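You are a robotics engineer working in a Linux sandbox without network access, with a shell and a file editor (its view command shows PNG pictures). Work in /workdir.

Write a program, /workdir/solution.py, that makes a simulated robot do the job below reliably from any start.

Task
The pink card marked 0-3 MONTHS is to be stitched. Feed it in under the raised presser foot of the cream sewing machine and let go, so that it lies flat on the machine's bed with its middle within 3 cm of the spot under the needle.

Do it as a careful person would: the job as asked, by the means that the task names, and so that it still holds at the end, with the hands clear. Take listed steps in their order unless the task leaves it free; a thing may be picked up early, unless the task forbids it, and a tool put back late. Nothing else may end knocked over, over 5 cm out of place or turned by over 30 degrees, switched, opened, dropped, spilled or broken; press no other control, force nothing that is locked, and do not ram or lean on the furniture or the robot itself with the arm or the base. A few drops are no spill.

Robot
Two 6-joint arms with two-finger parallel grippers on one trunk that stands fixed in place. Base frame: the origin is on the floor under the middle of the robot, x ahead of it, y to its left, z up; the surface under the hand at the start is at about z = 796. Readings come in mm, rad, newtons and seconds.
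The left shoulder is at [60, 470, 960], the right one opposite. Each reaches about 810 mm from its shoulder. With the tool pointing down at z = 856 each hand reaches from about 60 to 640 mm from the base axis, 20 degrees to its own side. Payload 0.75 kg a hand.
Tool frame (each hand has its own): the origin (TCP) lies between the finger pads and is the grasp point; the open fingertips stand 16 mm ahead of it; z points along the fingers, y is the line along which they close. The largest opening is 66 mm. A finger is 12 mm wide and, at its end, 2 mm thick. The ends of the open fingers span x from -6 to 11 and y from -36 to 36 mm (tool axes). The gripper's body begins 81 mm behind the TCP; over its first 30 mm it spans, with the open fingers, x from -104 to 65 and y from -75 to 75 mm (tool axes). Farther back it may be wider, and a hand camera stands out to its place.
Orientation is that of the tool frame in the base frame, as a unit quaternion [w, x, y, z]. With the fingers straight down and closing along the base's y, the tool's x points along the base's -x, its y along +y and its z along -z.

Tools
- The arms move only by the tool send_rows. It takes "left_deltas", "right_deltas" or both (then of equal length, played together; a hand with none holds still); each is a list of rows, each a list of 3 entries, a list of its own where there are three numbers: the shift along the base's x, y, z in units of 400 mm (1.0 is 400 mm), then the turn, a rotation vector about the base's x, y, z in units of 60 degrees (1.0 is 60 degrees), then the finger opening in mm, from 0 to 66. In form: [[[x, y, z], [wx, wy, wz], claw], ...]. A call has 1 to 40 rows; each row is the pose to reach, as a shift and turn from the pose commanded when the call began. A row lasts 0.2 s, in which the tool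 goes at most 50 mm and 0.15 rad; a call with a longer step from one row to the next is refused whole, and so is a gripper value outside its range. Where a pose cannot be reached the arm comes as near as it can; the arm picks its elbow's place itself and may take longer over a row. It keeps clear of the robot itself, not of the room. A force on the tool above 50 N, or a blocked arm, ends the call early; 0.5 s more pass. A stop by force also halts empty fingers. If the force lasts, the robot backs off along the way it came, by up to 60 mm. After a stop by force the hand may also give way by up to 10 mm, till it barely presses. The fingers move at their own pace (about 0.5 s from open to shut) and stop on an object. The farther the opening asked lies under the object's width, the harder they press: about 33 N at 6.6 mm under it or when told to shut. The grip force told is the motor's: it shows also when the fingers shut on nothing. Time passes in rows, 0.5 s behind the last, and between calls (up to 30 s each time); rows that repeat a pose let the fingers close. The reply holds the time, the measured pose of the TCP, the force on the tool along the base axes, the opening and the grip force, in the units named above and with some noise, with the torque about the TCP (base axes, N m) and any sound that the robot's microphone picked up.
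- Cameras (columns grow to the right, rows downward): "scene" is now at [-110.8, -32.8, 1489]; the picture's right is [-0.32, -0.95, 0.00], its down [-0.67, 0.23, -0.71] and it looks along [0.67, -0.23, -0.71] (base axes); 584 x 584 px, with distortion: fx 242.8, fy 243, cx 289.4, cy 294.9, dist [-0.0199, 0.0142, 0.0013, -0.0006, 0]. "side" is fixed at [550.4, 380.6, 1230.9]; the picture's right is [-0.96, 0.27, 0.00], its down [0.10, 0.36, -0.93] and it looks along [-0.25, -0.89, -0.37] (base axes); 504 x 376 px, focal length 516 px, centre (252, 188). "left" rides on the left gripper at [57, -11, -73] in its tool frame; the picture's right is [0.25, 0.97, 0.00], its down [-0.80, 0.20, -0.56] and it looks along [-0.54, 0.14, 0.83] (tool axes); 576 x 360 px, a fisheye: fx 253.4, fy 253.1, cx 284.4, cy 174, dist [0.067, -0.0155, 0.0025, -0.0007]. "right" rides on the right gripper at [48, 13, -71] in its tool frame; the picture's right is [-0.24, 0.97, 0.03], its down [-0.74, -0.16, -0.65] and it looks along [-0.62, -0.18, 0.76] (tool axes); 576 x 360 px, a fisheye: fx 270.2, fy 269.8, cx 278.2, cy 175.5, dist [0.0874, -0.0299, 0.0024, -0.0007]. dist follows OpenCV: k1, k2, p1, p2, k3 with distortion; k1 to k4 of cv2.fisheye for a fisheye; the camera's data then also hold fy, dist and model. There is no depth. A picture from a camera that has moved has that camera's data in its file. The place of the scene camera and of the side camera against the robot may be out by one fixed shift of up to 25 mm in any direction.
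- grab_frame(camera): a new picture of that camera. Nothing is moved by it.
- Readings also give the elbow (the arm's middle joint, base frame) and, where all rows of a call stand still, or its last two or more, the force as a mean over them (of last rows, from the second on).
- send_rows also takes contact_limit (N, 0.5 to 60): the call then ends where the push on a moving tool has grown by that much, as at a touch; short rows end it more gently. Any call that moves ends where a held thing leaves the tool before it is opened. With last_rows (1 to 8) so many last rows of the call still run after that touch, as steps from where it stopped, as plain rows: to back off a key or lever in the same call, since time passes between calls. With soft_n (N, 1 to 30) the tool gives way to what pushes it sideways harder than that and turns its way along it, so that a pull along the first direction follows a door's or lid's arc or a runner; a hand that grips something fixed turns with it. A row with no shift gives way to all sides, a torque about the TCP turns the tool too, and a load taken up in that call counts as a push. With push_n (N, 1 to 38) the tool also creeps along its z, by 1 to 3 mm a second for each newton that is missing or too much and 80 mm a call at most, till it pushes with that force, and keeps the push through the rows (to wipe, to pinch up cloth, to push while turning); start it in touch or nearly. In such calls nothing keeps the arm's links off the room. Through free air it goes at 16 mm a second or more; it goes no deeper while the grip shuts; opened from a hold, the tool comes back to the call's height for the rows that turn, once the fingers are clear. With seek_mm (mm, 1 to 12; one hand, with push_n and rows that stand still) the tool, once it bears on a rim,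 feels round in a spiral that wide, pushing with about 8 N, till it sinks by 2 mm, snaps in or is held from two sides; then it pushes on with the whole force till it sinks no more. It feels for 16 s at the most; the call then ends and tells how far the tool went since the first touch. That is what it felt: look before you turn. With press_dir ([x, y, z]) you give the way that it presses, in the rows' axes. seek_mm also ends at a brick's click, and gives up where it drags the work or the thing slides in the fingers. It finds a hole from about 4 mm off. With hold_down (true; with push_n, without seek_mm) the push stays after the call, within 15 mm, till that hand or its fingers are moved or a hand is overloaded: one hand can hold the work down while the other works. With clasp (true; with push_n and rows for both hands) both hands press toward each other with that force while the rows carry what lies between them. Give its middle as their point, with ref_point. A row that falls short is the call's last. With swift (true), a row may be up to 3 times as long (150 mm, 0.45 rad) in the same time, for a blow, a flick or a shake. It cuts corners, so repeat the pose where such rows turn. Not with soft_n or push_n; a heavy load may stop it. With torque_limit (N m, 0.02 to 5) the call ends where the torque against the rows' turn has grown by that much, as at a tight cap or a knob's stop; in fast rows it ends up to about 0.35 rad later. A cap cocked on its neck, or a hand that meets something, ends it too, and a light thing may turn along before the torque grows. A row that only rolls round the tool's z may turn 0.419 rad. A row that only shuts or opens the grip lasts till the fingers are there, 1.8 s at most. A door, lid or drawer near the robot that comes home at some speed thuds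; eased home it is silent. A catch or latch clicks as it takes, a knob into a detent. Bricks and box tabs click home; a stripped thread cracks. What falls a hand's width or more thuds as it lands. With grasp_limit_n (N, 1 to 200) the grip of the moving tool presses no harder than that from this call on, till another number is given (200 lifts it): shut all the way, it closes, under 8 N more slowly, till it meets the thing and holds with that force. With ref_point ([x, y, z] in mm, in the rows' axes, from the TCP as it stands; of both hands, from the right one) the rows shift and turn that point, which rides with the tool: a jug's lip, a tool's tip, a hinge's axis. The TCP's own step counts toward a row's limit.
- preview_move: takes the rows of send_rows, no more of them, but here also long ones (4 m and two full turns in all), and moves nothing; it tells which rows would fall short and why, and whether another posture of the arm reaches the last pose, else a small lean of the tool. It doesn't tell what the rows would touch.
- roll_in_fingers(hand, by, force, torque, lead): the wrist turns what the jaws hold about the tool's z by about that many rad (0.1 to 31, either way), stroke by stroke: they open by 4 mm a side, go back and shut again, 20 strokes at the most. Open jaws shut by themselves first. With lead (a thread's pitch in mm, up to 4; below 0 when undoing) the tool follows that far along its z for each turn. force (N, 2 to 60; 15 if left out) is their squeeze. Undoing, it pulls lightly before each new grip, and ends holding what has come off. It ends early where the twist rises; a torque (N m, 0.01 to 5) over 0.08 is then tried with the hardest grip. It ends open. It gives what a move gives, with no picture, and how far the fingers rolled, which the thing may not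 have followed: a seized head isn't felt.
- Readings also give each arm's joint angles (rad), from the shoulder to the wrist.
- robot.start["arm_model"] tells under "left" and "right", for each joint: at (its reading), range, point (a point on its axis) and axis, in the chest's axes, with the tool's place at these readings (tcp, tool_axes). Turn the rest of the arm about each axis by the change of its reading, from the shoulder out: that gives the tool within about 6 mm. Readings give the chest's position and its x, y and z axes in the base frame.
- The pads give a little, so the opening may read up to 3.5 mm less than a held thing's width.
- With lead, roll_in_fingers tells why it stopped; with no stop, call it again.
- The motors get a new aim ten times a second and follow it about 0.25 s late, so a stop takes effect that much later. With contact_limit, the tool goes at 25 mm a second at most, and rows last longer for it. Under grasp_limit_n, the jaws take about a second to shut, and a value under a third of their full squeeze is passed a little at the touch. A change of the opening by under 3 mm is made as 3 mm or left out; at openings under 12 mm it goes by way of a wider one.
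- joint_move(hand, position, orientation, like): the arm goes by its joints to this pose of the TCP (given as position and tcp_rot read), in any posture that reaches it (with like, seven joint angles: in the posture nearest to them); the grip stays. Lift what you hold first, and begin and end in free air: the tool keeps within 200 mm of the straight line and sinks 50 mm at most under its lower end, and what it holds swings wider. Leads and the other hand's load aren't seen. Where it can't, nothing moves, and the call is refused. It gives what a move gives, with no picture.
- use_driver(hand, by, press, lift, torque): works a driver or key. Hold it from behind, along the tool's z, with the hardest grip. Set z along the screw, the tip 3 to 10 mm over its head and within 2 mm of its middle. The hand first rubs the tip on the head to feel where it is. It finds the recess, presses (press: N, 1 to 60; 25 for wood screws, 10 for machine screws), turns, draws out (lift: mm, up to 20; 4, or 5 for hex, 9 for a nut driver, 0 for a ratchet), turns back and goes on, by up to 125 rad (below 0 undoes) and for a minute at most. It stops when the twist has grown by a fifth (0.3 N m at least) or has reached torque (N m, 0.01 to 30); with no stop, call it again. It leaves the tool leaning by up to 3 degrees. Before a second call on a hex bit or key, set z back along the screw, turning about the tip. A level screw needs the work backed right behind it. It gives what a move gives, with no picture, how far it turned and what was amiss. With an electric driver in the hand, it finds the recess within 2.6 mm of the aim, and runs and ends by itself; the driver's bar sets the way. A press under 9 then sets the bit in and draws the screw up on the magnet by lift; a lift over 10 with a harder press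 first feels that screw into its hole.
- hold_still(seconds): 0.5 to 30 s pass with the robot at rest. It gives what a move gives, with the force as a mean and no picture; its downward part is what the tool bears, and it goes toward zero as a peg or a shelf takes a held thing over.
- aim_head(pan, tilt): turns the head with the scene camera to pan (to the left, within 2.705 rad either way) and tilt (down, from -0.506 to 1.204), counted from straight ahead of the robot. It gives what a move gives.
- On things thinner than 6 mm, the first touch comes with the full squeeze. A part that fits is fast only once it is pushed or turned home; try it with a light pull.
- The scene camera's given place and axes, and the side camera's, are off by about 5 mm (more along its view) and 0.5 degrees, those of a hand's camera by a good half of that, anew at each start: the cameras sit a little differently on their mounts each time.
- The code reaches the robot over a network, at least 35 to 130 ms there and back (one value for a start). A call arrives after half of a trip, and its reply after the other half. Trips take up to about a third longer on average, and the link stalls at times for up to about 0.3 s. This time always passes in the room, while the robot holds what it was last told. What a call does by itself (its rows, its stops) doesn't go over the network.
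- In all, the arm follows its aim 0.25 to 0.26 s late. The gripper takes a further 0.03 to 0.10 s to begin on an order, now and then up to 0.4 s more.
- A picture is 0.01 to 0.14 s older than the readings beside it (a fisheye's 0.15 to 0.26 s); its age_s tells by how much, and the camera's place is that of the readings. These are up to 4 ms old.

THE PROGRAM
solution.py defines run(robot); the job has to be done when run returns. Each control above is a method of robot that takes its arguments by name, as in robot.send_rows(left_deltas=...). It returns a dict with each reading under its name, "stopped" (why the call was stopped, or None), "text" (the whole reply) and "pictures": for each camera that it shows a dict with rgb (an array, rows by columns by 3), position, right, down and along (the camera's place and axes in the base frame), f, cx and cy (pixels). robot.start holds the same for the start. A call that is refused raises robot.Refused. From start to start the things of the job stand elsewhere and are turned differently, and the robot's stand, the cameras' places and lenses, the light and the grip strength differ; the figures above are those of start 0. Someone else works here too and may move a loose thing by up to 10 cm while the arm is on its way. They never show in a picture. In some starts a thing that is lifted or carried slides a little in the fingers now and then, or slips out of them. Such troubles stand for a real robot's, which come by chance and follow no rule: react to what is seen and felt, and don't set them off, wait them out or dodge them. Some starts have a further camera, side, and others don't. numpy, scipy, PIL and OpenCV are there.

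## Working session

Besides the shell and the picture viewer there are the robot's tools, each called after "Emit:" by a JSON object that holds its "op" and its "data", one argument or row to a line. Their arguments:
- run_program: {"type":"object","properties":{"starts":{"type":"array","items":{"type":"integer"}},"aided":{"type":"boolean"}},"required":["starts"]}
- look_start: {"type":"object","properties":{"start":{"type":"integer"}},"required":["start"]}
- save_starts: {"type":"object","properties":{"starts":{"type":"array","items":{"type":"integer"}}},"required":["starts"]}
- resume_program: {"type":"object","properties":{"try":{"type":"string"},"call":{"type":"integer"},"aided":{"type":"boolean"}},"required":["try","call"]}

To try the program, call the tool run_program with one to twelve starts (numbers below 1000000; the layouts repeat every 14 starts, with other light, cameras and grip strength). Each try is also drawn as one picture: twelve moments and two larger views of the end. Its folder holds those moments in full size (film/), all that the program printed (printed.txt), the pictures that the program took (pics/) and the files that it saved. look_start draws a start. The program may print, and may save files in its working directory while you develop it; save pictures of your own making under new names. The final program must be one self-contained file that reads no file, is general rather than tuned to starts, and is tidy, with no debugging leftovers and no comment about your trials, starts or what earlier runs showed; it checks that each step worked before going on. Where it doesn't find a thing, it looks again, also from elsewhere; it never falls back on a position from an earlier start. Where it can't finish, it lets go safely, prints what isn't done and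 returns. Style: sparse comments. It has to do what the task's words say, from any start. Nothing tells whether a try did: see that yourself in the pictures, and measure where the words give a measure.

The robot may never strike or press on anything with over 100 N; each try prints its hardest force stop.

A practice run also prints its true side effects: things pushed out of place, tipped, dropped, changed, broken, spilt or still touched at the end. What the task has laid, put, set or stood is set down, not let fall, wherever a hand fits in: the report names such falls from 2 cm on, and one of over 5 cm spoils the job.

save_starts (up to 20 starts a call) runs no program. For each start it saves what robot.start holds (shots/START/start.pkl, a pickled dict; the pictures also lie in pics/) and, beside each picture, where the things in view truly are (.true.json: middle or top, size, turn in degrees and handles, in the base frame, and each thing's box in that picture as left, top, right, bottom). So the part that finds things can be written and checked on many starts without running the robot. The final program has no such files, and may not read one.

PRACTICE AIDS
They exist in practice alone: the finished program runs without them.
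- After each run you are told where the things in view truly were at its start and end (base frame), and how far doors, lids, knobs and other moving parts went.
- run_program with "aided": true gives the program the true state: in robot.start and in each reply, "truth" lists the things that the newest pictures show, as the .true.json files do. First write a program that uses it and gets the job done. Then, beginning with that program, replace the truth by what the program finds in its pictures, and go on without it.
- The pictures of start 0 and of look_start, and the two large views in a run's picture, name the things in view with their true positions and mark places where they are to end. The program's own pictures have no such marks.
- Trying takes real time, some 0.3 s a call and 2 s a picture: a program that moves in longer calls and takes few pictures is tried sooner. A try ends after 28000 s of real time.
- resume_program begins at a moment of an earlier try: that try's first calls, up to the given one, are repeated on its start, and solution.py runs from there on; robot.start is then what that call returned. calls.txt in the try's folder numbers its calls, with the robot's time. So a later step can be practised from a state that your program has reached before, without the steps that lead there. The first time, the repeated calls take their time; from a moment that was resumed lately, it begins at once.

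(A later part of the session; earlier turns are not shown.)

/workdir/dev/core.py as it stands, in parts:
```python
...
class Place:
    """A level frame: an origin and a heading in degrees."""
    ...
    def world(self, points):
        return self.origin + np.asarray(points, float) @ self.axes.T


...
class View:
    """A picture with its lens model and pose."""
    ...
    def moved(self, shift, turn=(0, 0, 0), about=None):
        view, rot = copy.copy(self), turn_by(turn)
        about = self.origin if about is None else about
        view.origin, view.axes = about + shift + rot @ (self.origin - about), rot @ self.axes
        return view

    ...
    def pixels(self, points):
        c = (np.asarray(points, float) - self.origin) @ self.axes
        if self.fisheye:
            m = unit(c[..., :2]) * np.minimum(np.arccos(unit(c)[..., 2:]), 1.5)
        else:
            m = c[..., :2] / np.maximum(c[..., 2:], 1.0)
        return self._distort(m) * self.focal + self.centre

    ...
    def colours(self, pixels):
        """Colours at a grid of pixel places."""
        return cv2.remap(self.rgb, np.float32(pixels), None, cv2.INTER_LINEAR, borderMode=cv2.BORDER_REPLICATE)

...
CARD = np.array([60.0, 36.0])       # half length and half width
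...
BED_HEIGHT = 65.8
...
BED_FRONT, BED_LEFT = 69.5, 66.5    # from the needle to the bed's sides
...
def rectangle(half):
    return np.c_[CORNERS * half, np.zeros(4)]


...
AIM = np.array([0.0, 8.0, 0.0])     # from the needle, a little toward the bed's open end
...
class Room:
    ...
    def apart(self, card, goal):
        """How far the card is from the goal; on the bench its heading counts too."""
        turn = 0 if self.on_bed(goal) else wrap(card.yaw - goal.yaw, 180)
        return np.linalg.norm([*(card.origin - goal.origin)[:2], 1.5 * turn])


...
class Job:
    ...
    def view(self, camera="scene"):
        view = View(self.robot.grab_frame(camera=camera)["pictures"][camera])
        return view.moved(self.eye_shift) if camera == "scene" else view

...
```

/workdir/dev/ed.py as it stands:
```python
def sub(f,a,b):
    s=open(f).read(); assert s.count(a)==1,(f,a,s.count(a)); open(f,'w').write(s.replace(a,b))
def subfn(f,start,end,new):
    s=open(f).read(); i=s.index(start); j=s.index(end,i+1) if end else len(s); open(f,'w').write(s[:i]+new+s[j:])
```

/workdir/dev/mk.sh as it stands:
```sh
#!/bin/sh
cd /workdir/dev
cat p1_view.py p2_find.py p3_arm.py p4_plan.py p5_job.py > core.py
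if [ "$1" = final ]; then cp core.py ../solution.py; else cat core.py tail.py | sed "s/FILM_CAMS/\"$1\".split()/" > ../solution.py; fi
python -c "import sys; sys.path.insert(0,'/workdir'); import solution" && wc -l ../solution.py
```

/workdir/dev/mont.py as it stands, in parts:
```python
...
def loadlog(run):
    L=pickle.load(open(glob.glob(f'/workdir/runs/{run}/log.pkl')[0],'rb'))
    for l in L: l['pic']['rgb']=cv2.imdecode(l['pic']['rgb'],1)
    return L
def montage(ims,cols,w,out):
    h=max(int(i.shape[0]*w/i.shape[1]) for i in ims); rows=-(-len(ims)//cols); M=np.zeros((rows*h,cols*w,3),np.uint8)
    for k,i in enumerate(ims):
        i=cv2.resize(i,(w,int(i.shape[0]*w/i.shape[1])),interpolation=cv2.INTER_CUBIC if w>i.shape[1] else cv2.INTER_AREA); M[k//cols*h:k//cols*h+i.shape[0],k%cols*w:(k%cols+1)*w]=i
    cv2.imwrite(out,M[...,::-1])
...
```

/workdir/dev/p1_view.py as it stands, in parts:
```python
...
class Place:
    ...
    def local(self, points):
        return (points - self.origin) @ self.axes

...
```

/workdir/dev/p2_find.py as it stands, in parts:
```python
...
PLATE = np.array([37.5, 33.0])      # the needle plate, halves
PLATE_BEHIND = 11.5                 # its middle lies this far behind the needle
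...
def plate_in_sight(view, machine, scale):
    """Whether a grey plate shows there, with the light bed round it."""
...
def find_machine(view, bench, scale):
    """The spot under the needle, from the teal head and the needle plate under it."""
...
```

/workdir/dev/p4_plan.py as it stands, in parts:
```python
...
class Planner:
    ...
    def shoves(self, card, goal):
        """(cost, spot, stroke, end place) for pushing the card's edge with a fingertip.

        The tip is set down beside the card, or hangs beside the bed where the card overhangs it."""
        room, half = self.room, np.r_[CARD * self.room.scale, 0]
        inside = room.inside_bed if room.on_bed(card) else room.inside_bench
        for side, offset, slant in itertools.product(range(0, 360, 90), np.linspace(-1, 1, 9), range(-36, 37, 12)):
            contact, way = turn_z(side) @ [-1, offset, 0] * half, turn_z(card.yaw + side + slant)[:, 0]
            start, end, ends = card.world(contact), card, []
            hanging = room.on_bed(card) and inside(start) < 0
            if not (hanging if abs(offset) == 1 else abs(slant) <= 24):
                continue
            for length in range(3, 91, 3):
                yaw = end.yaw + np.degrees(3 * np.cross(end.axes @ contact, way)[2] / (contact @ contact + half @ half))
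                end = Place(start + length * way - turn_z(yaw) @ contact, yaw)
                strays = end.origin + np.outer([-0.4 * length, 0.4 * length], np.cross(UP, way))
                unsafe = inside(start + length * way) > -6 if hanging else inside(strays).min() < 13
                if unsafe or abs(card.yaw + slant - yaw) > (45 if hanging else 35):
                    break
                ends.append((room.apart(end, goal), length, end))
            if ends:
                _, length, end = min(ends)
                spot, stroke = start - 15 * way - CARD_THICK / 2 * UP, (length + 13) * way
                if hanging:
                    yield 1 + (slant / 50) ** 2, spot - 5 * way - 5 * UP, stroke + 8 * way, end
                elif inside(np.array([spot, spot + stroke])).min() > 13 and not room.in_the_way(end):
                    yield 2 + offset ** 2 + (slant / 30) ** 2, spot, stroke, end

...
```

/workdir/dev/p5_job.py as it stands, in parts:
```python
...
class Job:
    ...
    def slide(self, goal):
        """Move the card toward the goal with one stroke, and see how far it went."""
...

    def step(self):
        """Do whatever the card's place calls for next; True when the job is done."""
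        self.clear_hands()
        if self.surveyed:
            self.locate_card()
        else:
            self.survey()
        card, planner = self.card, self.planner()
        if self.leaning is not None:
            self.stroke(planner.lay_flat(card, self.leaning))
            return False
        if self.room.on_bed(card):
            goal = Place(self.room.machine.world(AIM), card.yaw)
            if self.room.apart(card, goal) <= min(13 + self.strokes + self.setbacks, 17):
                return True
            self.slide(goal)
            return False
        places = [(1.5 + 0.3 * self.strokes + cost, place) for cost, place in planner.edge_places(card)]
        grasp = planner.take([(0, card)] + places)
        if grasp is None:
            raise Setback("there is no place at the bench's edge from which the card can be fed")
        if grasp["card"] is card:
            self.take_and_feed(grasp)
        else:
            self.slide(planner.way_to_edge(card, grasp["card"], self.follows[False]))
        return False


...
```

```bash
cd /workdir/dev; python feeds.py '042*'; python beds.py bed '042*'; sed -n '/refeed/,$p' ../runs/042_start308/trace.txt | grep -v "find_posts\|> step" | cut -c1-300; grep find_machine ../runs/042_start308/trace.txt | tail -1;  grep reconcile ../runs/042_start308/trace.txt
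```

```text
042_start205 p33 [36.  0. -1.] [ 51. -10.  -1.] [42. -3. -0.] 1.7T 1.7T plate 0.56 dz 2 feed [-20.  22.] off [-33.   0.  -4.]
042_start300 p15 [ 39. -19. -38.] [ 40. -21. -39.] [ 34. -20. -39.] 2.2T 2.2T plate 0.62 dz 0 feed [11. 22.] off [-4. -2.  4.]
042_start301 p10 [ 42.  -7. -11.] [ 34.  -2. -11.] [39. -8. -9.] 2.1T 2.1T plate 0.80 dz 2 feed [-6. 22.] off [-2. -0. -1.]
042_start302 p33 [ 22. -29. -67.] [ 20. -28. -70.] [ 20. -27. -70.] 2.0T 2.0T plate 0.67 dz -0 feed [11. 22.] off [-4. -3.  5.]
042_start303 p15 [ 32. -22. -44.] [ 35. -34. -43.] [ 21. -19. -43.] 2.0T 2.0T plate 0.65 dz 0 feed [20. 28.] off [  5. -11.   4.]
042_start304 p33 [ 39. -22. -37.] [ 42. -21. -37.] [ 31. -24. -37.] 2.1T 2.1T plate 0.67 dz 2 feed [-0. 22.] off [ 1. -7.  8.]
042_start305 p10 [ 44.  -4. -23.] [ 46. -11. -21.] [ 40.   1. -22.] 2.2T 2.2T plate 0.60 dz 4 feed [17. 28.] off [  3. -10.   4.]
042_start306 p20 [ 23. -30. -71.] [ 22. -30. -73.] [ 11. -27. -76.] 2.0T 2.0T plate 0.64 dz 8 feed [12. 22.] off [ 7.  0. -0.]
042_start307 p20 [ 37.  -6. -16.] [ 41.  -9. -17.] [ 37.  -6. -15.] 1.9T 1.9T plate 0.55 dz 3 feed [-10.  22.] off [-7.  2. -2.]
042_start308 p33 [ 22. -29. -39.] [ 17. -22. -42.] [ 32. -25. -30.] 1.8T 1.8T plate 0.65 dz 1 feed [-52.  28.] off [-16.  -5.  -8.]
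042_start309 p10 [ 38.  -7. -19.] [ 22.   2. -20.] [ 25.  -6. -20.] 2.1T 2.1T plate 0.51 dz 1 feed [-14.  22.] off [ 0.  2. -1.]
042_start310 p33 [ 13. -37. -54.] [  8. -37. -57.] None 2.1T 2.1T plate 0.60 dz -11 feed [-57.  22.] off [ 6. -2. 11.]
042_start308 #141 r face [-77  38] dir   37 len  18 got   1  -0 turn   0 [4.4 2.4 2.  1.6] miss [0.  1.8 0.5]
  refeed (11.523 {card=P([ 497.9 -404.1  866.4] -81.8) yaw=-50 tip=[ 497.4 -363.7  866.4] shed=([ 489.3 -353.5  890.6] R[-51.6  28.   90. ]) joints=[ 0.9  0.5  1.9  1.8 -1.6  0.8]})
   #117 t193.2 r reach n3 [-11.2   0.2  -7.2] miss [ 0.8 -0.4  0.3] at [ 412.5 -277.2  890.4] w 1.8 F [3. 3. 4.] 
   #118 t196.4 r reach n13 [ 70.1 -89.  -10.3] miss [-0.5 -0.   0.4] at [ 482.1 -366.2  880.5] w 1.8 F [10. 10. -9.] 
   #119 t197.4 r set_fingers n1 [0. 0. 0.] miss [ 0.3 -0.1 -0.4] at [ 482.4 -366.3  880.1] w 7.7 F [ 10.  10. -11.] 
   #120 t199.7 r trace n8 [ 1.9 -2.   6. ] miss [-1.7 -1.  -0.4] at [ 482.6 -369.3  885.7] w 21.7 F [11. 10. -8.] 
   #121 t204.1 r trace n19 [-40.8  54.5 -13.5] miss [1.3 0.  1. ] at [ 443.1 -314.8  873.2] w 55.6 F [-10. -12.   2.] 
   #122 t205.3 r back_out n3 [ 0. -0. 40.] miss [-0.1  0.7 -0.6] at [ 443.  -314.1  912.6] w 55.6 F [  1.  -2. -10.] 
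   #123 t208.8 r travel n12 [122.8  24.1 341.9] miss [ 0.6 -2.1 -2.5] at [ 566.4 -292.1 1252. ] w 65.8 F [ 1.  2. -6.] 
   #124 joint_move [0.24, -0.19, 0.0, 1.6, 1.09, 0.18, 0.28]
   #125 t214.7 r travel n20 [-314.4 -314.   -74.8] miss [-3.  -0.3  3.1] at [ 227.4 -629.2 1229.8] w 65.8 F [ 3. -2. -7.] 
   #126 pic scene [27] ([484.0, -408.0, 863.0], 93.0, 0)
  see_card 1.5s (1.000 P([ 484.  -394.6  867.6] -89.7))
> slide (P([ 497.9 -406.1  866.4] -89.7))
  plan_slide 1.1s {arm=right joints=[ 0.8  0.7  1.3 -0.8  1.7 -2.5] press=([ 455.3 -332.9  852.6] R[-76.6  38.   90. ]) width=66 stroke=[ 14.  -11.5  -0. ] end=P([ 497.9 -406.1  867.6] -89.7) on_face=True hanging=False}
   #128 t228.0 r travel n6 [ 233.7  366.6 -302.1] miss [ 2.5  0.4 -3.2] at [ 463.6 -262.2  924.5] w 65.8 F [-15. -16.   0.] 
   #129 pic right [28] ([484.0, -408.0, 863.0], 93.0, 0)
  gauge_on_card 29 O([ 9.6 17.  10.1 -2.1  0.1 -2.7] sc1.00 [1. 1. 1. 1.])
   #130 pic scene [29] ([484.0, -408.0, 863.0], 93.0, 0)
   #131 t230.1 r press_down n1 [-0. -0.  0.] miss [ 0.  0. -0.] at [ 463.6 -262.2  924.5] w 65.8 F [-14. -16.  -0.] 
   #132 t231.7 r press_down n5 [-23.4 -64.7 -43.5] miss [-0.1  0.7  1.9] at [ 440.1 -326.2  882.9] w 65.8 F [12. 12. -6.] 
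   #133 t233.1 r press_down n4 [  5.6 -23.7 -20.4] miss [ 0.1 -0.  -0.3] at [ 445.8 -349.9  862.2] w 65.8 F [2. 3. 6.] 
   #134 t234.1 r press_down n2 [-0.1  0.  -7.7] miss [-1.1 -1.  -0.4] at [ 444.6 -350.9  854.1] w 65.8 F [2. 3. 5.] 
  pressed #141 [82.  40.4 19.7 11.6  9.4  7.3  6.3  4.4  2.4  2.   1.6] xy [ 0.1 -2.1]
   #142 pic scene [30] ([484.0, -408.0, 863.0], 93.0, 0)
   #143 t242.1 r follow n6 [ 14.  -11.5   0. ] miss [0.  1.8 0.5] at [ 459.8 -361.7  844.6] w 66.1 F [-14.  -6.   8.] 
   #144 t243.3 r back_out n3 [-0. -0. 32.] miss [-0.3 -1.1 -4.8] at [ 459.5 -362.8  871.8] w 65.8 F [-1. -1. -9.] 
   #145 t244.5 r back_out n3 [-11.   46.   36.9] miss [-0.2 -0.8  0.4] at [ 448.3 -317.6  909.1] w 65.8 F [-1. -2. -9.] 
   #147 t255.6 r travel n8 [-217.9 -311.3  317.6] miss [-1.5 -0.5  1.5] at [ 228.9 -629.4 1228.2] w 65.8 F [ 8. -5. 12.] 
   #148 pic scene [31] ([485.0, -409.0, 862.0], 93.0, 0)
  see_card 1.4s (1.000 P([ 484.4 -395.2  867.6] -87.9))
Setback: the card did not follow the finger.
   #149 pic scene [32] ([485.0, -409.0, 862.0], 93.0, 0)
  see_card 1.6s (1.000 P([ 484.7 -395.6  867.6] -89.9))
> slide (P([ 497.9 -406.1  866.4] -89.9))
  plan_slide 0.3s {arm=right joints=[ 1.2  0.1  2.5  1.8 -1.1  0.9] press=([ 416.2 -332.4  870.6] R[-16.6  28.   90. ]) width=0 stroke=[45.   0.1  0. ] end=P([ 499.2 -400.3  867.6] -98.7) on_face=False hanging=True}
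   #150 t263.2 r travel n17 [261.9 353.3 -11.2] miss [-0.1 -1.1  0.6] at [ 490.7 -277.2 1217.6] w 65.8 F [ 1. -3.  5.] 
   #151 joint_move [0.62, -0.16, 0.0, 2.05, 1.22, -0.22, 0.75]
   #152 t267.0 r travel n9 [-147.1  -64.1 -222.1] miss [-0.1  2.8 -0.2] at [ 330.9 -281.3  901.9] w 65.8 F [4. 2. 6.] 
   #153 pic right [33] ([485.0, -409.0, 862.0], 93.0, 0)
  gauge_on_card 17 O([ 5.  31.1  7.8 -0.7  0.5 -1.4] sc0.90 [0.6 1.  1.  1. ])
   #154 pic scene [34] ([485.0, -409.0, 862.0], 93.0, 0)
   #155 t268.9 r hover n1 [0. 0. 0.] miss [-0.2 -1.2 -0.1] at [ 330.7 -282.5  901.8] w 0.0 F [ 2. -1.  5.] 
   #156 t270.5 r hover n5 [ 55.1 -73.4  -4.9] miss [-0.1  0.5 -1.7] at [ 385.7 -355.4  895.2] w 0.0 F [  7.  11. -11.] 
   #157 t272.0 r hover n4 [ 25.5  -8.1 -12.4] miss [ 0.4 -1.2  2.2] at [ 411.6 -364.7  885. ] w 0.0 F [-10.  -6.   5.] 
   #158 t272.8 r hover n1 [-0.4  1.2 -2.2] miss [ 0.6  0.8 -0.3] at [ 411.8 -362.7  882.5] w 0.0 F [-7. -9.  7.] 
   #159 t274.4 r reach n5 [ -0.6  -0.8 -19.7] miss [0.1 0.1 0.2] at [ 411.3 -363.4  863. ] w 0.0 F [5. 1. 7.] 
   #160 pic scene [35] ([485.0, -409.0, 862.0], 93.0, 0)
   #161 t277.5 r follow n13 [45.   0.1 -0. ] miss [-30.    9.9 -10. ] at [ 426.3 -353.4  853. ] w 0.0 F [ 2.  1. -2.] stopped in row 11 (right hand): the force on the tool passed its limit at 55 N (the readings are from after the stop); the commanded pose is now the measured one
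Setback: a move ended early: stopped in row 11 (right hand): the force on the tool passed its limit at 55 N (the readings are from after the stop); the commanded pose is now the measured one.
   #162 t278.5 r back_out n2 [-15.  -0.   0.] miss [4.9 0.4 6.6] at [ 416.2 -353.   859.6] w 0.0 F [ 10.   6. -12.] 
   #163 t279.8 r back_out n3 [-0.  0. 32.] miss [-1.1  0.3 -0.8] at [ 415.1 -352.7  890.8] w 0.0 F [ -1.  -1. -12.] 
   #164 t281.1 r back_out n4 [-50.8  15.1  28.2] miss [ 1.3 -0.3  1.1] at [ 365.6 -337.9  920.1] w 0.0 F [10.  9. -8.] 
   #165 t283.5 r travel n8 [ 74.5  96.4 178.6] miss [-1.3 -0.6 -2.1] at [ 438.8 -242.1 1096.6] w 66.1 F [-1.  3. -6.] 
   #166 joint_move [0.4, -0.37, 0.0, 2.05, 0.79, 0.21, 0.5]
   #167 t288.8 r travel n17 [-222.1 -360.7   68.6] miss [-1.6 -0.6  3.7] at [ 228.8 -629.5 1230.4] w 66.1 F [ -6.   5. -15.] 
   #168 pic scene [36] ([487.0, -409.0, 862.0], 92.0, 0)
  see_card 1.7s (1.000 P([ 486.  -394.7  867.6] -88.0))
Done: the card lies on the bed, its middle 23 mm from the needle.
  find_machine 0.1s P([ 497.7 -414.1  866.4] -1.6)
  reconcile 0.0s ([ 7.8 -4.8 -1.4] 802.241 0.993)
```

```bash
cd /workdir/dev; python mont.py '042_start308' 3 33 35z 36z; ls ../runs/042_start308/film
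```

```text
00_0s.png
01_24s.png
02_38s.png
03_67s.png
04_87s.png
05_117s.png
06_135s.png
07_177s.png
08_192s.png
09_253s.png
10_268s.png
11_289s.png
```

View /workdir/m1.png

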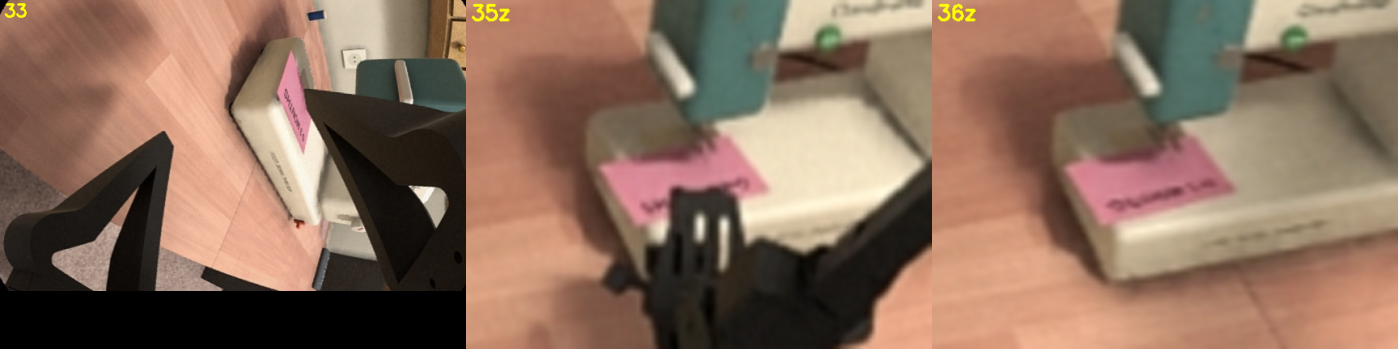

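```bash
cd /workdir/dev; cat > t_ov.py <<'EOF'
import sys,numpy as np,cv2
from core import *
from mont import loadlog, montage
L=loadlog('042_start308'); ims=[]
for i in (33,28,36):
    l=L[i]; v=View(l['pic']); s=l['scale']; M=Place(*l['machine'])
    if l['cam']=='scene': v=v.moved(l['eye_shift'])
    else:
        sh,tw=L[i+1]['err'][0]; v=v.moved(sh,Rotation.from_matrix(tw).as_rotvec(degrees=True),np.array(l['state']['right_position']))
    k=8 if l['cam']=='scene' else 3
    im=cv2.resize(l['pic']['rgb'],None,fx=k,fy=k,interpolation=cv2.INTER_CUBIC)
    def line(a,b,c):
        p=(v.pixels(np.linspace(a,b,20))+.5)*k-.5; cv2.polylines(im,[p.round().astype(np.int32)],False,c,1)
    C=[(-BED_FRONT,-295),(-BED_FRONT,BED_LEFT),(92,BED_LEFT),(92,-295)]
    for a,b in zip(C,C[1:]):
        for z in (0,-BED_HEIGHT): line(M.world(np.r_[a,z]*s),M.world(np.r_[b,z]*s),(0,255,0))
        line(M.world(np.r_[b,0]*s),M.world(np.r_[b,-BED_HEIGHT]*s),(0,255,0))
    c=Place(*l['card']).world(rectangle(CARD*s))
    for a,b in zip(c,np.roll(c,1,0)): line(a,b,(0,0,255))
    u=v.pixels(M.world([[-20,30,-20]]))[0]*k
    ims.append(cv2.getRectSubPix(im,(560,560),(float(u[0]),float(u[1]))))
    print({k:x for k,x in l['T'].items() if k in('sewing machine','sewing machine bed')}) if i==36 else 0
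montage(ims,3,560,'/workdir/m1.png')
EOF
python t_ov.py
```

```text
{'sewing machine bed': {'name': 'sewing machine bed', 'top': [501.0, -446.0, 861.0], 'size': [158.0, 130.0], 'yaw': -93.0}, 'sewing machine': {'name': 'sewing machine', 'centre': [505.0, -539.0, 942.0], 'size': [354.0, 158.0, 291.0], 'yaw': -93.0, 'tilt': 0, 'foot_top_z': [796.0, 1087.0]}}
```

View /workdir/m1.png

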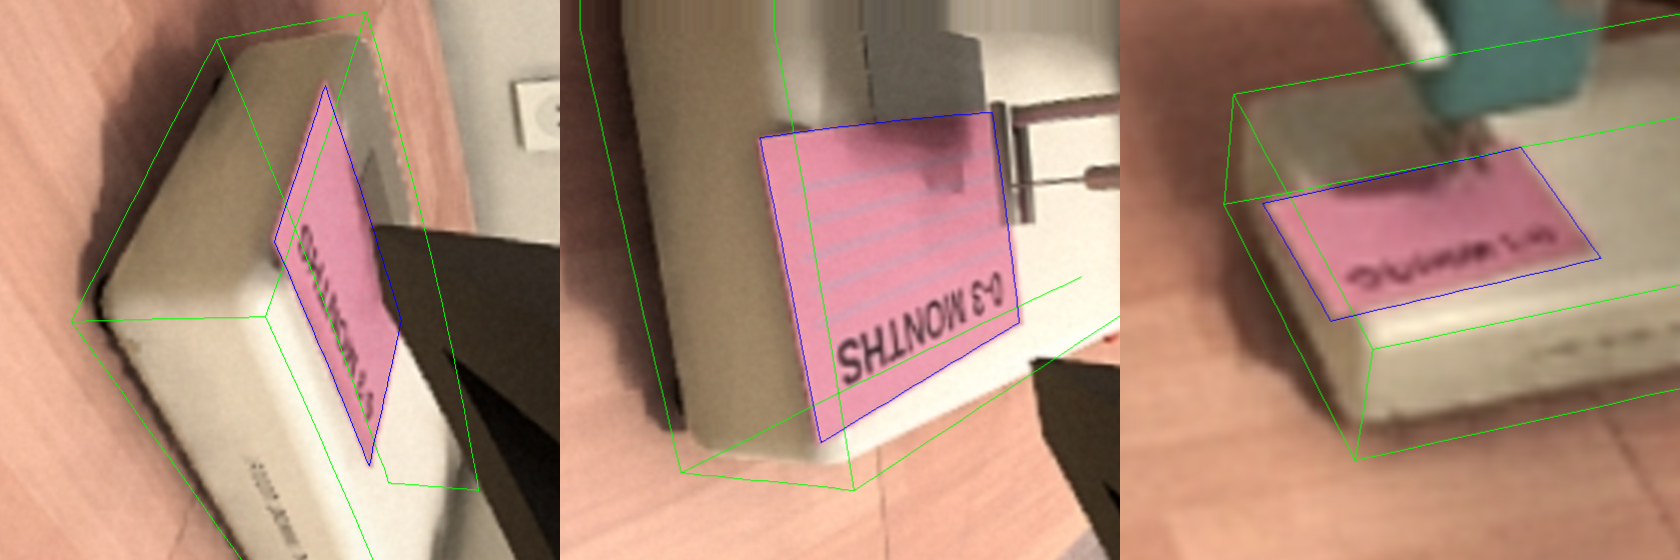

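```bash
cd /workdir/dev; python - <<'EOF'
from ed import *
sub('p4_plan.py','''            if not (hanging if abs(offset) == 1 else abs(slant) <= 24):
                continue
''','''            if not (hanging if abs(offset) == 1 else abs(slant) <= 24):
                continue
            if hanging and inside(start + way) - inside(start) < 0.8:       # it would graze along the bed's side
                continue
''')
EOF
./mk.sh ""; python t_bed.py 'range(42,84)' | awk '{print}' | cut -c1-120 | grep -v "OK [0-2]s"
```

```text
1567 ../solution.py
49 L7 [-30.  10.] -83 f30 f30 f29 f29 f28 f28 f27 f27 f26 f26 f25 f25 f25 f24 f24 f23 f23 f23 f22 f22 f21 f21 f21 f20 f2
47 L5 [-50. -12.] -74 f48 h38 e33 h30 h29 f29 f28 f28 f27 f27 f27 f26 f26 f25 f25 f24 f24 f23 f23 f23 f22 f22 f21 f20 f2
61 L5 [-39.  14.] -66 h32 f15 OK 3s
54 L12 [-19.  31.] -53 f34 h30 h31 f29 f27 f25 f23 f21 f20 f19 f17 f16 OK 12s
66 L10 [-39. -18.] -50 h18 f16 e3 OK 3s
62 L6 [-42.   4.] -65 f40 h27 f26 f26 f25 f25 f24 f24 f23 f23 f22 f21 e10 OK 27s
71 L1 [-27.  21.] -59 f32 h18 f17 f16 OK 5s
70 L0 [-31.  16.] -88 f32 h25 f23 f21 f20 f18 f17 f16 OK 20s
72 L2 [-15. -12.] -47 f18 f17 f15 OK 7s
83 L13 [-16.  13.] -64 f19 f18 f17 f17 OK 6s
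```

```bash
cd /workdir/dev; python - <<'EOF'
from ed import *
sub('p5_job.py','''            goal = Place(self.room.machine.world(AIM), card.yaw)
            if self.room.apart(card, goal) <= min(13 + self.strokes + self.setbacks, 17):
                return True
            self.slide(goal)
            return False
''','''            if self.near_enough():
                return True
            self.slide(Place(self.room.machine.world(AIM), card.yaw))
            return False
''')
sub('p5_job.py','''    def step(self):
''','''    def near_enough(self):
        """Whether the card is well within 3 cm of the needle, with the same margin on either side of the aim."""
        off = np.abs(self.room.machine.local(self.card.origin) - AIM) + AIM
        return np.linalg.norm(off[:2]) <= min(20 + self.strokes + self.setbacks, 25)

    def step(self):
''')
EOF
./mk.sh ""; cat p1_view.py p2_find.py
```

```text
1571 ../solution.py
"""Slide the pink card over the bench's edge, take it by its faces and feed it under the presser foot."""
import copy
import functools
import itertools

import cv2
import numpy as np
from scipy import ndimage
from scipy.optimize import least_squares
from scipy.spatial.transform import Rotation

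UP = np.array([0.0, 0.0, 1.0])


class Setback(Exception):
    """A step did not work; the scene has to be looked at again."""


def unit(v):
    return v / np.maximum(np.linalg.norm(v, axis=-1, keepdims=True), 1e-9)


def turn_z(degrees):
    cos, sin = np.cos(np.radians(degrees)), np.sin(np.radians(degrees))
    return np.array([[cos, -sin, 0], [sin, cos, 0], [0, 0, 1]])


def turn_by(degrees):
    return Rotation.from_rotvec(degrees, degrees=True).as_matrix()


def heading(v):
    return np.degrees(np.arctan2(v[1], v[0]))


def wrap(degrees, period=360):
    return (degrees + period / 2) % period - period / 2


def box_distance(local, half):
    """Signed distance of points from a box about the origin."""
    over = np.abs(local) - half
    return np.linalg.norm(np.maximum(over, 0), axis=-1) + np.minimum(over.max(-1), 0)


class Place:
    """A level frame: an origin and a heading in degrees."""

    def __init__(self, origin, yaw):
        self.origin, self.yaw, self.axes = np.array(origin, float), float(yaw), turn_z(yaw)

    def local(self, points):
        return (points - self.origin) @ self.axes

    def world(self, points):
        return self.origin + np.asarray(points, float) @ self.axes.T


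# ---------------------------------------------------------------- cameras

class View:
    """A picture with its lens model and pose."""

    def __init__(self, picture):
        self.rgb = np.asarray(picture["rgb"], np.float32)
        self.origin = np.array(picture["position"], float)
        self.axes = np.array([picture["right"], picture["down"], picture["along"]], float).T
        self.focal = np.array([picture["f"], picture.get("fy", picture["f"])], float)
        self.centre = np.array([picture["cx"], picture["cy"]], float)
        self.dist = np.array(picture.get("dist", np.zeros(5)), float)
        self.fisheye = picture.get("model") == "fisheye"

    def moved(self, shift, turn=(0, 0, 0), about=None):
        view, rot = copy.copy(self), turn_by(turn)
        about = self.origin if about is None else about
        view.origin, view.axes = about + shift + rot @ (self.origin - about), rot @ self.axes
        return view

    def _distort(self, m):
        k, r2 = self.dist, (m * m).sum(-1, keepdims=True)
        if self.fisheye:
            return m * (1 + r2 * (k[0] + r2 * (k[1] + r2 * (k[2] + r2 * k[3]))))
        tangent = k[[3, 2]]
        return m * (1 + r2 * (k[0] + r2 * (k[1] + r2 * k[4])) + 2 * (m @ tangent)[..., None]) + r2 * tangent

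    def pixels(self, points):
        c = (np.asarray(points, float) - self.origin) @ self.axes
        if self.fisheye:
            m = unit(c[..., :2]) * np.minimum(np.arccos(unit(c)[..., 2:]), 1.5)
        else:
            m = c[..., :2] / np.maximum(c[..., 2:], 1.0)
        return self._distort(m) * self.focal + self.centre

    def rays(self, pixels):
        seen = (np.asarray(pixels, float) - self.centre) / self.focal
        m = seen.copy()
        for _ in range(12):
            m += 0.85 * (seen - self._distort(m))
        r = np.linalg.norm(m, axis=-1, keepdims=True)
        parts = [unit(m) * np.sin(r), np.cos(r)] if self.fisheye else [m, np.ones_like(r)]
        return unit(np.concatenate(parts, -1)) @ self.axes.T

    def on_level(self, pixels, z):
        rays = self.rays(pixels)
        return self.origin + rays * (z - self.origin[2]) / np.minimum(rays[..., 2:], -0.02)

    def shows(self, pixels, margin=2):
        size = np.array(self.rgb.shape[1::-1])
        return ((pixels >= margin) & (pixels <= size - 1 - margin)).all(-1)

    def colours(self, pixels):
        """Colours at a grid of pixel places."""
        return cv2.remap(self.rgb, np.float32(pixels), None, cv2.INTER_LINEAR, borderMode=cv2.BORDER_REPLICATE)

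    def chroma(self):
        """Log ratios of red and of blue to green."""
        log = np.log(cv2.GaussianBlur(self.rgb, (0, 0), 0.9) + 8)
        return log[..., 0] - log[..., 1], log[..., 2] - log[..., 1]


def blobs(mask, least):
    mask = cv2.morphologyEx(np.uint8(mask), cv2.MORPH_OPEN, np.ones((3, 3), np.uint8))
    found = cv2.findContours(mask, cv2.RETR_EXTERNAL, cv2.CHAIN_APPROX_NONE)[0]
    return [np.float32(c[:, 0]) for c in found if cv2.contourArea(c) >= least]


def sharpen_outline(view, contour):
    """Sub-pixel rim of a blob, and each point's trust, which is low where something dark may hide the rest."""
    smooth = ndimage.gaussian_filter1d(contour, 1.5, axis=0, mode="wrap")
    along = unit(np.roll(smooth, -2, 0) - np.roll(smooth, 2, 0))
    out = along[:, ::-1] * [1, -1] * np.sign(cv2.contourArea(contour, True))
    keep = slice(None, None, 1 + len(contour) // 200)
    points, out = smooth[keep], out[keep]
    steps = np.arange(-2.5, 3.6, 0.5)
    strip = view.colours(points[:, None] + steps[:, None] * out[:, None])
    inner, outer = strip[:, :2].mean(1), strip[:, -2:].mean(1)
    # Brightness counts less than hue, because of print and shadows.
    axis, grey = inner - outer, unit(inner)
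    axis -= 0.9 * grey * (axis * grey).sum(1, keepdims=True)
    share = np.einsum("nsc,nc->ns", strip - outer[:, None], axis) / (((inner - outer) * axis).sum(1)[:, None] + 1e-3)
    rim = points + out * (steps[0] - 0.25 + 0.5 * np.clip(share, -0.2, 1.2).sum(1))[:, None]
    hidden = (outer[:, 0] < 0.45 * np.median(inner[:, 0])) | ~view.shows(points, 3)
    return rim, np.where(hidden, 0.3, 1.0)


# ---------------------------------------------------------------- finding things
# Proportions in mm at scale 1; the scale itself is measured in each run.

CARD = np.array([60.0, 36.0])       # half length and half width
CARD_THICK = 2.4
BENCH_HEIGHT = 810.0                # only a first guess of the scale is taken from it
BED_HEIGHT = 65.8
PLATE = np.array([37.5, 33.0])      # the needle plate, halves
PLATE_BEHIND = 11.5                 # its middle lies this far behind the needle
HEAD, HEAD_MIDDLE = np.array([49.0, 33.0, 66.0]), np.array([10.0, 3.0, 140.0])
BED_FRONT, BED_LEFT = 69.5, 66.5    # from the needle to the bed's sides
DECK_FRONT, DECK_TOP = 182.0, 833.0  # the robot's own base plate
CORNERS = np.array([[1, 1], [-1, 1], [-1, -1], [1, -1]])


def rectangle(half):
    return np.c_[CORNERS * half, np.zeros(4)]


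class Outline:
    """A four-cornered shape fitted to rim points; shape(x) gives its corners, x is expected within spread of 0."""

    def __init__(self, view, rim, trust, shape, spread, thick=0.0, first=None):
        rays, spread = view.rays(rim), np.array(spread, float)

        def gaps(x):
            corners = shape(x) - view.origin
            after = np.roll(corners, -1, 0)
            normals = unit(np.cross(corners, after))
            normals *= -np.sign(normals @ corners.mean(0))[:, None]
            rise = thick * np.abs(normals[:, 2]) / np.linalg.norm(corners + after, axis=1)
            return (rays @ normals.T - rise).max(1) * view.focal[0]

        def errors(x, width):
            gap = gaps(x)
            gap = np.sign(gap) * width * np.sqrt(np.log1p((gap / width) ** 2))
            return np.r_[gap * np.where(gap < 0, trust, 1.0), x / spread]

        x = np.zeros(len(spread)) if first is None else first
        for width in (12.0, 3.0, 0.8):
            x = least_squares(errors, x, args=(width,), x_scale=spread, max_nfev=25).x
        self.x, self.rim, gap = x, rim, gaps(x)
        near = 1.0 + len(rim) / 250
        corners = shape(x)
        share = np.linspace(0.05, 0.95, 10)[:, None]
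        marks = view.pixels(corners[:, None] * (1 - share) + np.roll(corners, -1, 0)[:, None] * share)
        apart = np.linalg.norm(marks[:, :, None] - rim, axis=-1)
        self.sides = ((apart < 1.2 + near) & (np.abs(gap) < near)).any(-1).mean(-1)
        self.score = self.sides.mean() - 2 * np.mean(gap > 2 * near)
        self.pinned = min(self.sides[0::2].max(), self.sides[1::2].max()) >= 0.35


def pink_rims(view, fits):
    """Rims of the pink blobs that pass the test fits(contour), cut out at several colour levels."""
    red, blue = view.chroma()
    bright = cv2.GaussianBlur(view.rgb[..., 0], (0, 0), 0.9)
    # Where the picture is overexposed, things may be redder than they look.
    reds, seen = [red + more * np.clip((bright - 215) / 30, 0, 1) for more in (0, 0.13)], set()
    for red, low_red, low_blue in itertools.product(reds, (0.09, 0.17, 0.27, 0.4), (-0.17, -0.09, -0.02, 0.06)):
        mask = (red > low_red) & (red < 1.15) & (blue > low_blue) & (blue < red) & (bright > 40)
        mask &= bright > 0.45 * cv2.dilate(bright * mask, np.ones((15, 15), np.uint8))
        mask = cv2.morphologyEx(np.uint8(mask), cv2.MORPH_CLOSE, np.ones((3, 3), np.uint8))
        for contour in blobs(mask, 60):
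            key = cv2.boundingRect(contour)
            if key not in seen and fits(contour):
                seen.add(key)
                yield sharpen_outline(view, contour)


def flat_box(view, pixels, z):
    """Middle and heading, length and width of what the pixels cover on a level."""
    middle, (a, b), angle = cv2.minAreaRect(np.float32(view.on_level(pixels, z)[:, :2]))
    return Place([*middle, z], wrap(angle + 90 * (b > a), 180)), max(a, b), min(a, b)


def has_print(view, card, scale):
    grid = np.stack(np.meshgrid(np.linspace(-45, 45, 24), np.linspace(-27, 27, 19), [0.0], indexing="ij"), -1)
    bands = view.colours(view.pixels(card.world(grid[:, :, 0] * scale)))[..., 0].mean(0)
    return bands.min() < 0.93 * np.median(bands)


def find_cards(view, z, scale, free_size=False, guess=None):
    """What might be the card lying flat at height z, the best first: (fit, place, scale)."""
    slack, found = 1.6 if free_size else 1.25, []

    def fits(contour):
        box, length, width = flat_box(view, contour, z)
        return (150 < box.origin[0] < 1200 and abs(box.origin[1]) < 1000
                and 50 < length / scale < 125 * slack and 25 < width / scale < 75 * slack)

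    for rim, trust in pink_rims(view, fits):
        box, length, _ = flat_box(view, rim, z)
        size = length / (2 * CARD[0]) if free_size else scale
        near = guess is not None and np.linalg.norm(guess.origin - box.origin) < 60
        for first in [box, Place([*guess.origin[:2], z], guess.yaw)] if near else [box]:
            def place(x):
                return Place(first.origin + [x[0], x[1], 0], first.yaw + x[2])

            fit = Outline(view, rim, trust, lambda x: place(x).world(rectangle(CARD * (size + x[3]))),
                          [30, 30, 30, 0.2 if free_size else 0.006], CARD_THICK)
            if fit.pinned and (not free_size or has_print(view, place(fit.x), size + fit.x[3])):
                found.append((fit, place(fit.x), size + fit.x[3]))
    return sorted(found, key=lambda f: -f[0].score)


def find_leaning(view, machine, scale):
    """(score, corners) of the card as it might lean against the bed's front or left side."""
    z, found = machine.origin[2] - 30, []

    def fits(contour):
        box, length, _ = flat_box(view, contour, z)
        return box_distance(machine.local(box.origin)[:2] / scale + [0, 100], [140, 240]) < 0 and 50 < length < 220

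    for rim, trust in pink_rims(view, fits):
        for (turn, side), half in itertools.product(((0, BED_FRONT), (-90, BED_LEFT)), (CARD, CARD[::-1])):
            frame = Place(machine.origin - BED_HEIGHT * scale * UP, machine.yaw + turn)
            along = frame.local(flat_box(view, rim, z)[0].origin)[1] / scale

            def shape(x):
                tilt = np.radians(np.clip(50 + x[1], 15, 88))
                out = min(BED_HEIGHT / np.tan(tilt), 2 * half[0] * np.cos(tilt)) + side + x[2]
                corners = Rotation.from_euler("ZY", [x[3], -tilt]).apply(rectangle(half) + [half[0], 0, 0])
                return frame.world((corners + [-out, along + x[0], 0]) * scale)

            fit = Outline(view, rim, trust, shape, [30, 15, 4, 0.15], CARD_THICK)
            if abs(fit.x[2]) < 16:
                found.append((fit.score, shape(fit.x)))
    return max(found, key=lambda f: f[0], default=(0, None))


def strayed_share(before, now, card, scale):
    """How much of the card's colour newly shows round its outline, as a share of its face."""
    span = np.arange(-170.0, 171, 3)
    grid = np.dstack([*np.meshgrid(span, span), np.zeros((len(span),) * 2)])
    outside = box_distance(grid[..., :2], CARD * scale)
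    old, new = (np.log(cv2.GaussianBlur(view.colours(view.pixels(card.world(grid))), (0, 0), 1) + 8)
                for view in (before, now))

    def alike(log, within):
        red, green, blue = np.moveaxis(log - np.median(old[outside < -6], axis=0), -1, 0)
        return (red - green > -within) & (np.abs(blue - green) < within) & (red > -0.7)

    return np.sum(alike(new, 0.12) & ~alike(old, 0.17) & (outside > 9)) / np.sum(outside < 0)


def in_fingers(pose, points):
    """Points given ahead of the shut fingertips, to their left and above them, in the base frame."""
    return pose[0] + (np.asarray(points)[:, [1, 2, 0]] + [0, 0, TIP]) @ pose[1].T


def find_held(view, arm, held, scale):
    """The card's place in the plane of the shut fingers, counted from their tips, or None."""
    pose = arm.pose()

    def place(x):
        return Place(held.origin + [x[0], x[1], 0], held.yaw + x[2])

    def shape(x):
        return in_fingers(pose, place(x).world(rectangle(CARD * scale)))

    expected = view.pixels(shape(np.zeros(3)))

    def fits(contour):
        return np.linalg.norm(contour.mean(0) - expected.mean(0)) < 0.7 * np.ptp(expected, axis=0).max()

    found = [Outline(view, rim, trust * ~arm.hides(view, rim), shape, [8, 8, 8], CARD_THICK)
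             for rim, trust in pink_rims(view, fits)]
    fit = max(found, key=lambda f: f.score, default=None)
    if fit is None or fit.score < 0.3 or box_distance(place(fit.x).local(np.zeros(3))[:2], CARD * scale) > 8:
        return None
    return place(fit.x)


def pink_at_fingers(view, pose):
    """Whether a hand's camera shows something pink reaching out from between the shut fingertips."""
    red, blue = view.chroma()
    pink = np.float32((red > 0.25) & (red < 1.15) & (blue > -0.12) & (blue < red) & (view.rgb[..., 0] > 50))
    columns = [view.pixels(in_fingers(pose, [(ahead, 0, up) for up in range(-9, 10)])) for ahead in range(4, 29, 4)]
    return np.sum(cv2.remap(pink, np.float32(columns), None, cv2.INTER_LINEAR).max(1) > 0.5) >= 3


def find_bench(view, card):
    """The bench's front edge near the card, as a frame whose x points in over the top."""
    depth, width = np.meshgrid(np.arange(90.0, -420, -1), np.linspace(-380, 380, 77), indexing="ij")

    def steps(yaw):
        frame = Place(card.origin - UP * CARD_THICK / 2, yaw)
        pixels = view.pixels(frame.world(np.dstack([depth, width, 0 * depth])))
        log = np.log(view.colours(pixels) + 10)
        usable = view.shows(pixels) & (view.on_level(pixels, DECK_TOP)[..., 0] > DECK_FRONT + 20)
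        step = np.median((log[:-4] - log[4:]) * usable[4:, :, None], axis=1)
        return np.linalg.norm(step, axis=1), step.sum(1), frame

    yaw = max(np.arange(-20, 20.1, 1.0), key=lambda a: steps(a)[0].max())
    yaw = max(yaw + np.arange(-1, 1.1, 0.2), key=lambda a: (steps(a)[0] ** 2).sum())
    size, darker, frame = steps(yaw)
    strongest = int(size.argmax())
    if size[strongest] < 0.2:
        return None
    # The strongest step is mostly the lower edge of the front face; the top's edge is the first step before it.
    peaks = (size == ndimage.maximum_filter1d(size, 13)) & (size > 0.1) & (darker > 0)
    top = next((i for i in range(max(strongest - 65, 0), strongest) if peaks[i]), strongest)
    return Place(frame.world([depth[top + 2, 0], 0, 0]), yaw)


def find_plate(view, machine, scale, reach, turns):
    """Search round the expected place for the dark needle plate on the light bed: (contrast, machine)."""
    step, found = 1.5, []
    span = np.arange(-reach - 50, reach + 50.1, step)
    grid = np.dstack([*np.meshgrid(span, span, indexing="ij"), np.zeros((len(span),) * 2)])
    for turn in turns:
        frame = Place(machine.world([PLATE_BEHIND * scale, 0, 0]), machine.yaw + turn)
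        log = np.log(view.colours(view.pixels(frame.world(grid * scale))).min(-1) + 10)
        contrasts = []
        for axis, sign in itertools.product((0, 1), (1, -1)):
            strips = ndimage.uniform_filter(log, np.roll([3, int(1.7 * PLATE[1 - axis] / step)], axis))
            outer, inner = (np.roll(strips, -sign * round((PLATE[axis] + d) / step), axis) for d in (4, -4))
            contrasts.append(outer - inner)
        score = np.tanh(np.array(contrasts) / 0.4)
        score = 0.5 * (score.mean(0) + np.sort(score, 0)[1]) - 2 * (np.abs(grid).max(-1) > reach)
        best = np.unravel_index(score.argmax(), score.shape)
        found.append((score[best], Place(frame.world((grid[best] - [PLATE_BEHIND, 0, 0]) * scale), frame.yaw)))
    return max(found, key=lambda f: f[0])


def plate_corners(machine, scale):
    return machine.world((rectangle(PLATE) + [PLATE_BEHIND, 0, 0]) * scale)


def plate_rim(view, machine, scale, reach):
    """Points where the picture turns lighter across the plate's expected sides."""
    corners = plate_corners(machine, scale)
    share = np.linspace(0.1, 0.9, 20)[:, None]
    marks = view.pixels(corners[:, None] * (1 - share) + np.roll(corners, -1, 0)[:, None] * share)
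    out = unit(np.gradient(marks, axis=1))[..., ::-1] * [1, -1]
    marks, out = marks.reshape(-1, 2), out.reshape(-1, 2)
    out *= np.sign(((marks - marks.mean(0)) * out).sum(1, keepdims=True))
    steps = np.arange(-reach, reach + 0.1, 0.2)
    grey = view.colours(marks[:, None] + steps[:, None] * out[:, None]).mean(-1)
    rise = ndimage.gaussian_filter1d(grey, 4, axis=1, order=1, mode="nearest")
    rim = marks + steps[rise.argmax(1)][:, None] * out
    return rim[(rise.max(1) > 0.25 * np.median(rise.max(1))) & view.shows(rim)]


def teal_blobs(view, ease):
    red, blue = view.chroma()
    return blobs((red < ease - 0.16) & (blue > 0.7 * red - ease) & (blue < 0.25) & (view.rgb[..., 1] > 25), 60)


def plate_in_sight(view, machine, scale):
    """Whether a grey plate shows there, with the light bed round it."""
    ring = np.array([p for p in itertools.product((-1, -0.5, 0, 0.5), (-1, -0.5, 0, 0.5, 1)) if max(map(abs, p)) == 1])
    inner, outer = (view.colours(view.pixels(machine.world(
        np.c_[ring * (PLATE + d) + [PLATE_BEHIND, 0], np.zeros(len(ring))] * scale))[None])[0].mean(-1) for d in (-8, 9))
    ratio = inner / (outer + 1)
    return np.mean((ratio > 0.27) & (ratio < 0.92)) >= 0.8


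def find_machine(view, bench, scale):
    """The spot under the needle, from the teal head and the needle plate under it."""
    z, found = bench.origin[2] + BED_HEIGHT * scale, []
    for contour in [blob for ease in (-0.1, 0, 0.06, 0.12) for blob in teal_blobs(view, ease)]:
        middle = view.on_level((contour.min(0) + contour.max(0)) / 2, z + HEAD_MIDDLE[2] * scale)
        hull = np.array(list(itertools.product((-1, 1), repeat=3))) * HEAD * scale @ bench.axes.T
        expected = cv2.contourArea(cv2.convexHull(np.float32(view.pixels(middle + hull))))
        if 50 < bench.local(middle)[0] < 550 and 0.35 < cv2.contourArea(contour) / expected < 1.6:
            guess = Place(middle - bench.axes @ HEAD_MIDDLE * scale, bench.yaw)
            contrast, machine = find_plate(view, guess, scale, 36, range(-18, 19, 6))
            if contrast > 0.3 and plate_in_sight(view, machine, scale):
                found.append((contrast, machine))
    if not found:
        return None
    machine = max(found, key=lambda f: f[0])[1]

    def place(x):
        return Place(machine.origin + [x[0], x[1], 0], bench.yaw + x[2])

    rim = plate_rim(view, machine, scale, 2.0)
    fit = Outline(view, rim, 1.0, lambda x: plate_corners(place(x), scale), [10, 10, 3])
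    return place(fit.x)


def find_posts(view, bench, machine, scale):
    """Where other teal things stand on the bench."""
    posts = []
    for contour in teal_blobs(view, 0.03):
        cover = view.on_level(contour, bench.origin[2])
        foot = cover[np.linalg.norm(cover - view.origin, axis=1).argmin()]
        foot = foot + 30 * scale * unit((foot - view.origin) * [1, 1, 0])
        if 40 < bench.local(foot)[0] < 600 and machine.local(foot)[1] > 0:
            if cv2.pointPolygonTest(contour, view.pixels(machine.world(HEAD_MIDDLE * scale)).tolist(), True) < -8:
                posts.append(Place(foot, bench.yaw))
    return posts


def reconcile(eye, card, scale, offset, sight):
    """Weigh the head's place of the card against a hand's, which is off by offset and was seen along sight.

    Gives the shift of the head's camera, the card's height and the scale."""
    def place(x):
        return card + x[:3] + x[3] * (card - eye)

    def errors(x):
        return np.r_[x[:3] / 13, (place(x) - card - offset - x[4] * sight) / 9, (x[4] - x[3]) / 0.025,
                     (place(x)[2] - BENCH_HEIGHT * scale * (1 + x[4])) / 9]

    x = least_squares(errors, np.zeros(5)).x
    return x[:3], place(x)[2], scale * (1 + x[4])
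```

```bash
cd /workdir/dev; python - <<'EOF'
from ed import *
subfn('p2_find.py','def plate_in_sight(','def find_machine(','''def plate_in_sight(view, machine, scale):
    """Whether a grey plate shows there, with the light bed round it."""
    ring = np.array([p for p in itertools.product((-1, -0.5, 0, 0.5), (-1, -0.5, 0, 0.5, 1)) if max(map(abs, p)) == 1])
    rings = np.array([np.c_[ring * (PLATE + out) + [PLATE_BEHIND, 0], np.zeros(len(ring))] for out in (-8, 9)])
    inner, outer = view.colours(view.pixels(machine.world(rings * scale))).mean(-1)
    ratio = inner / (outer + 1)
    return np.mean((ratio > 0.27) & (ratio < 0.92)) >= 0.8


''')
EOF
./mk.sh ""; awk 'length>120{print FILENAME": "FNR}' p?_*.py; cp p?_*.py bak5/
```

```text
1571 ../solution.py
```

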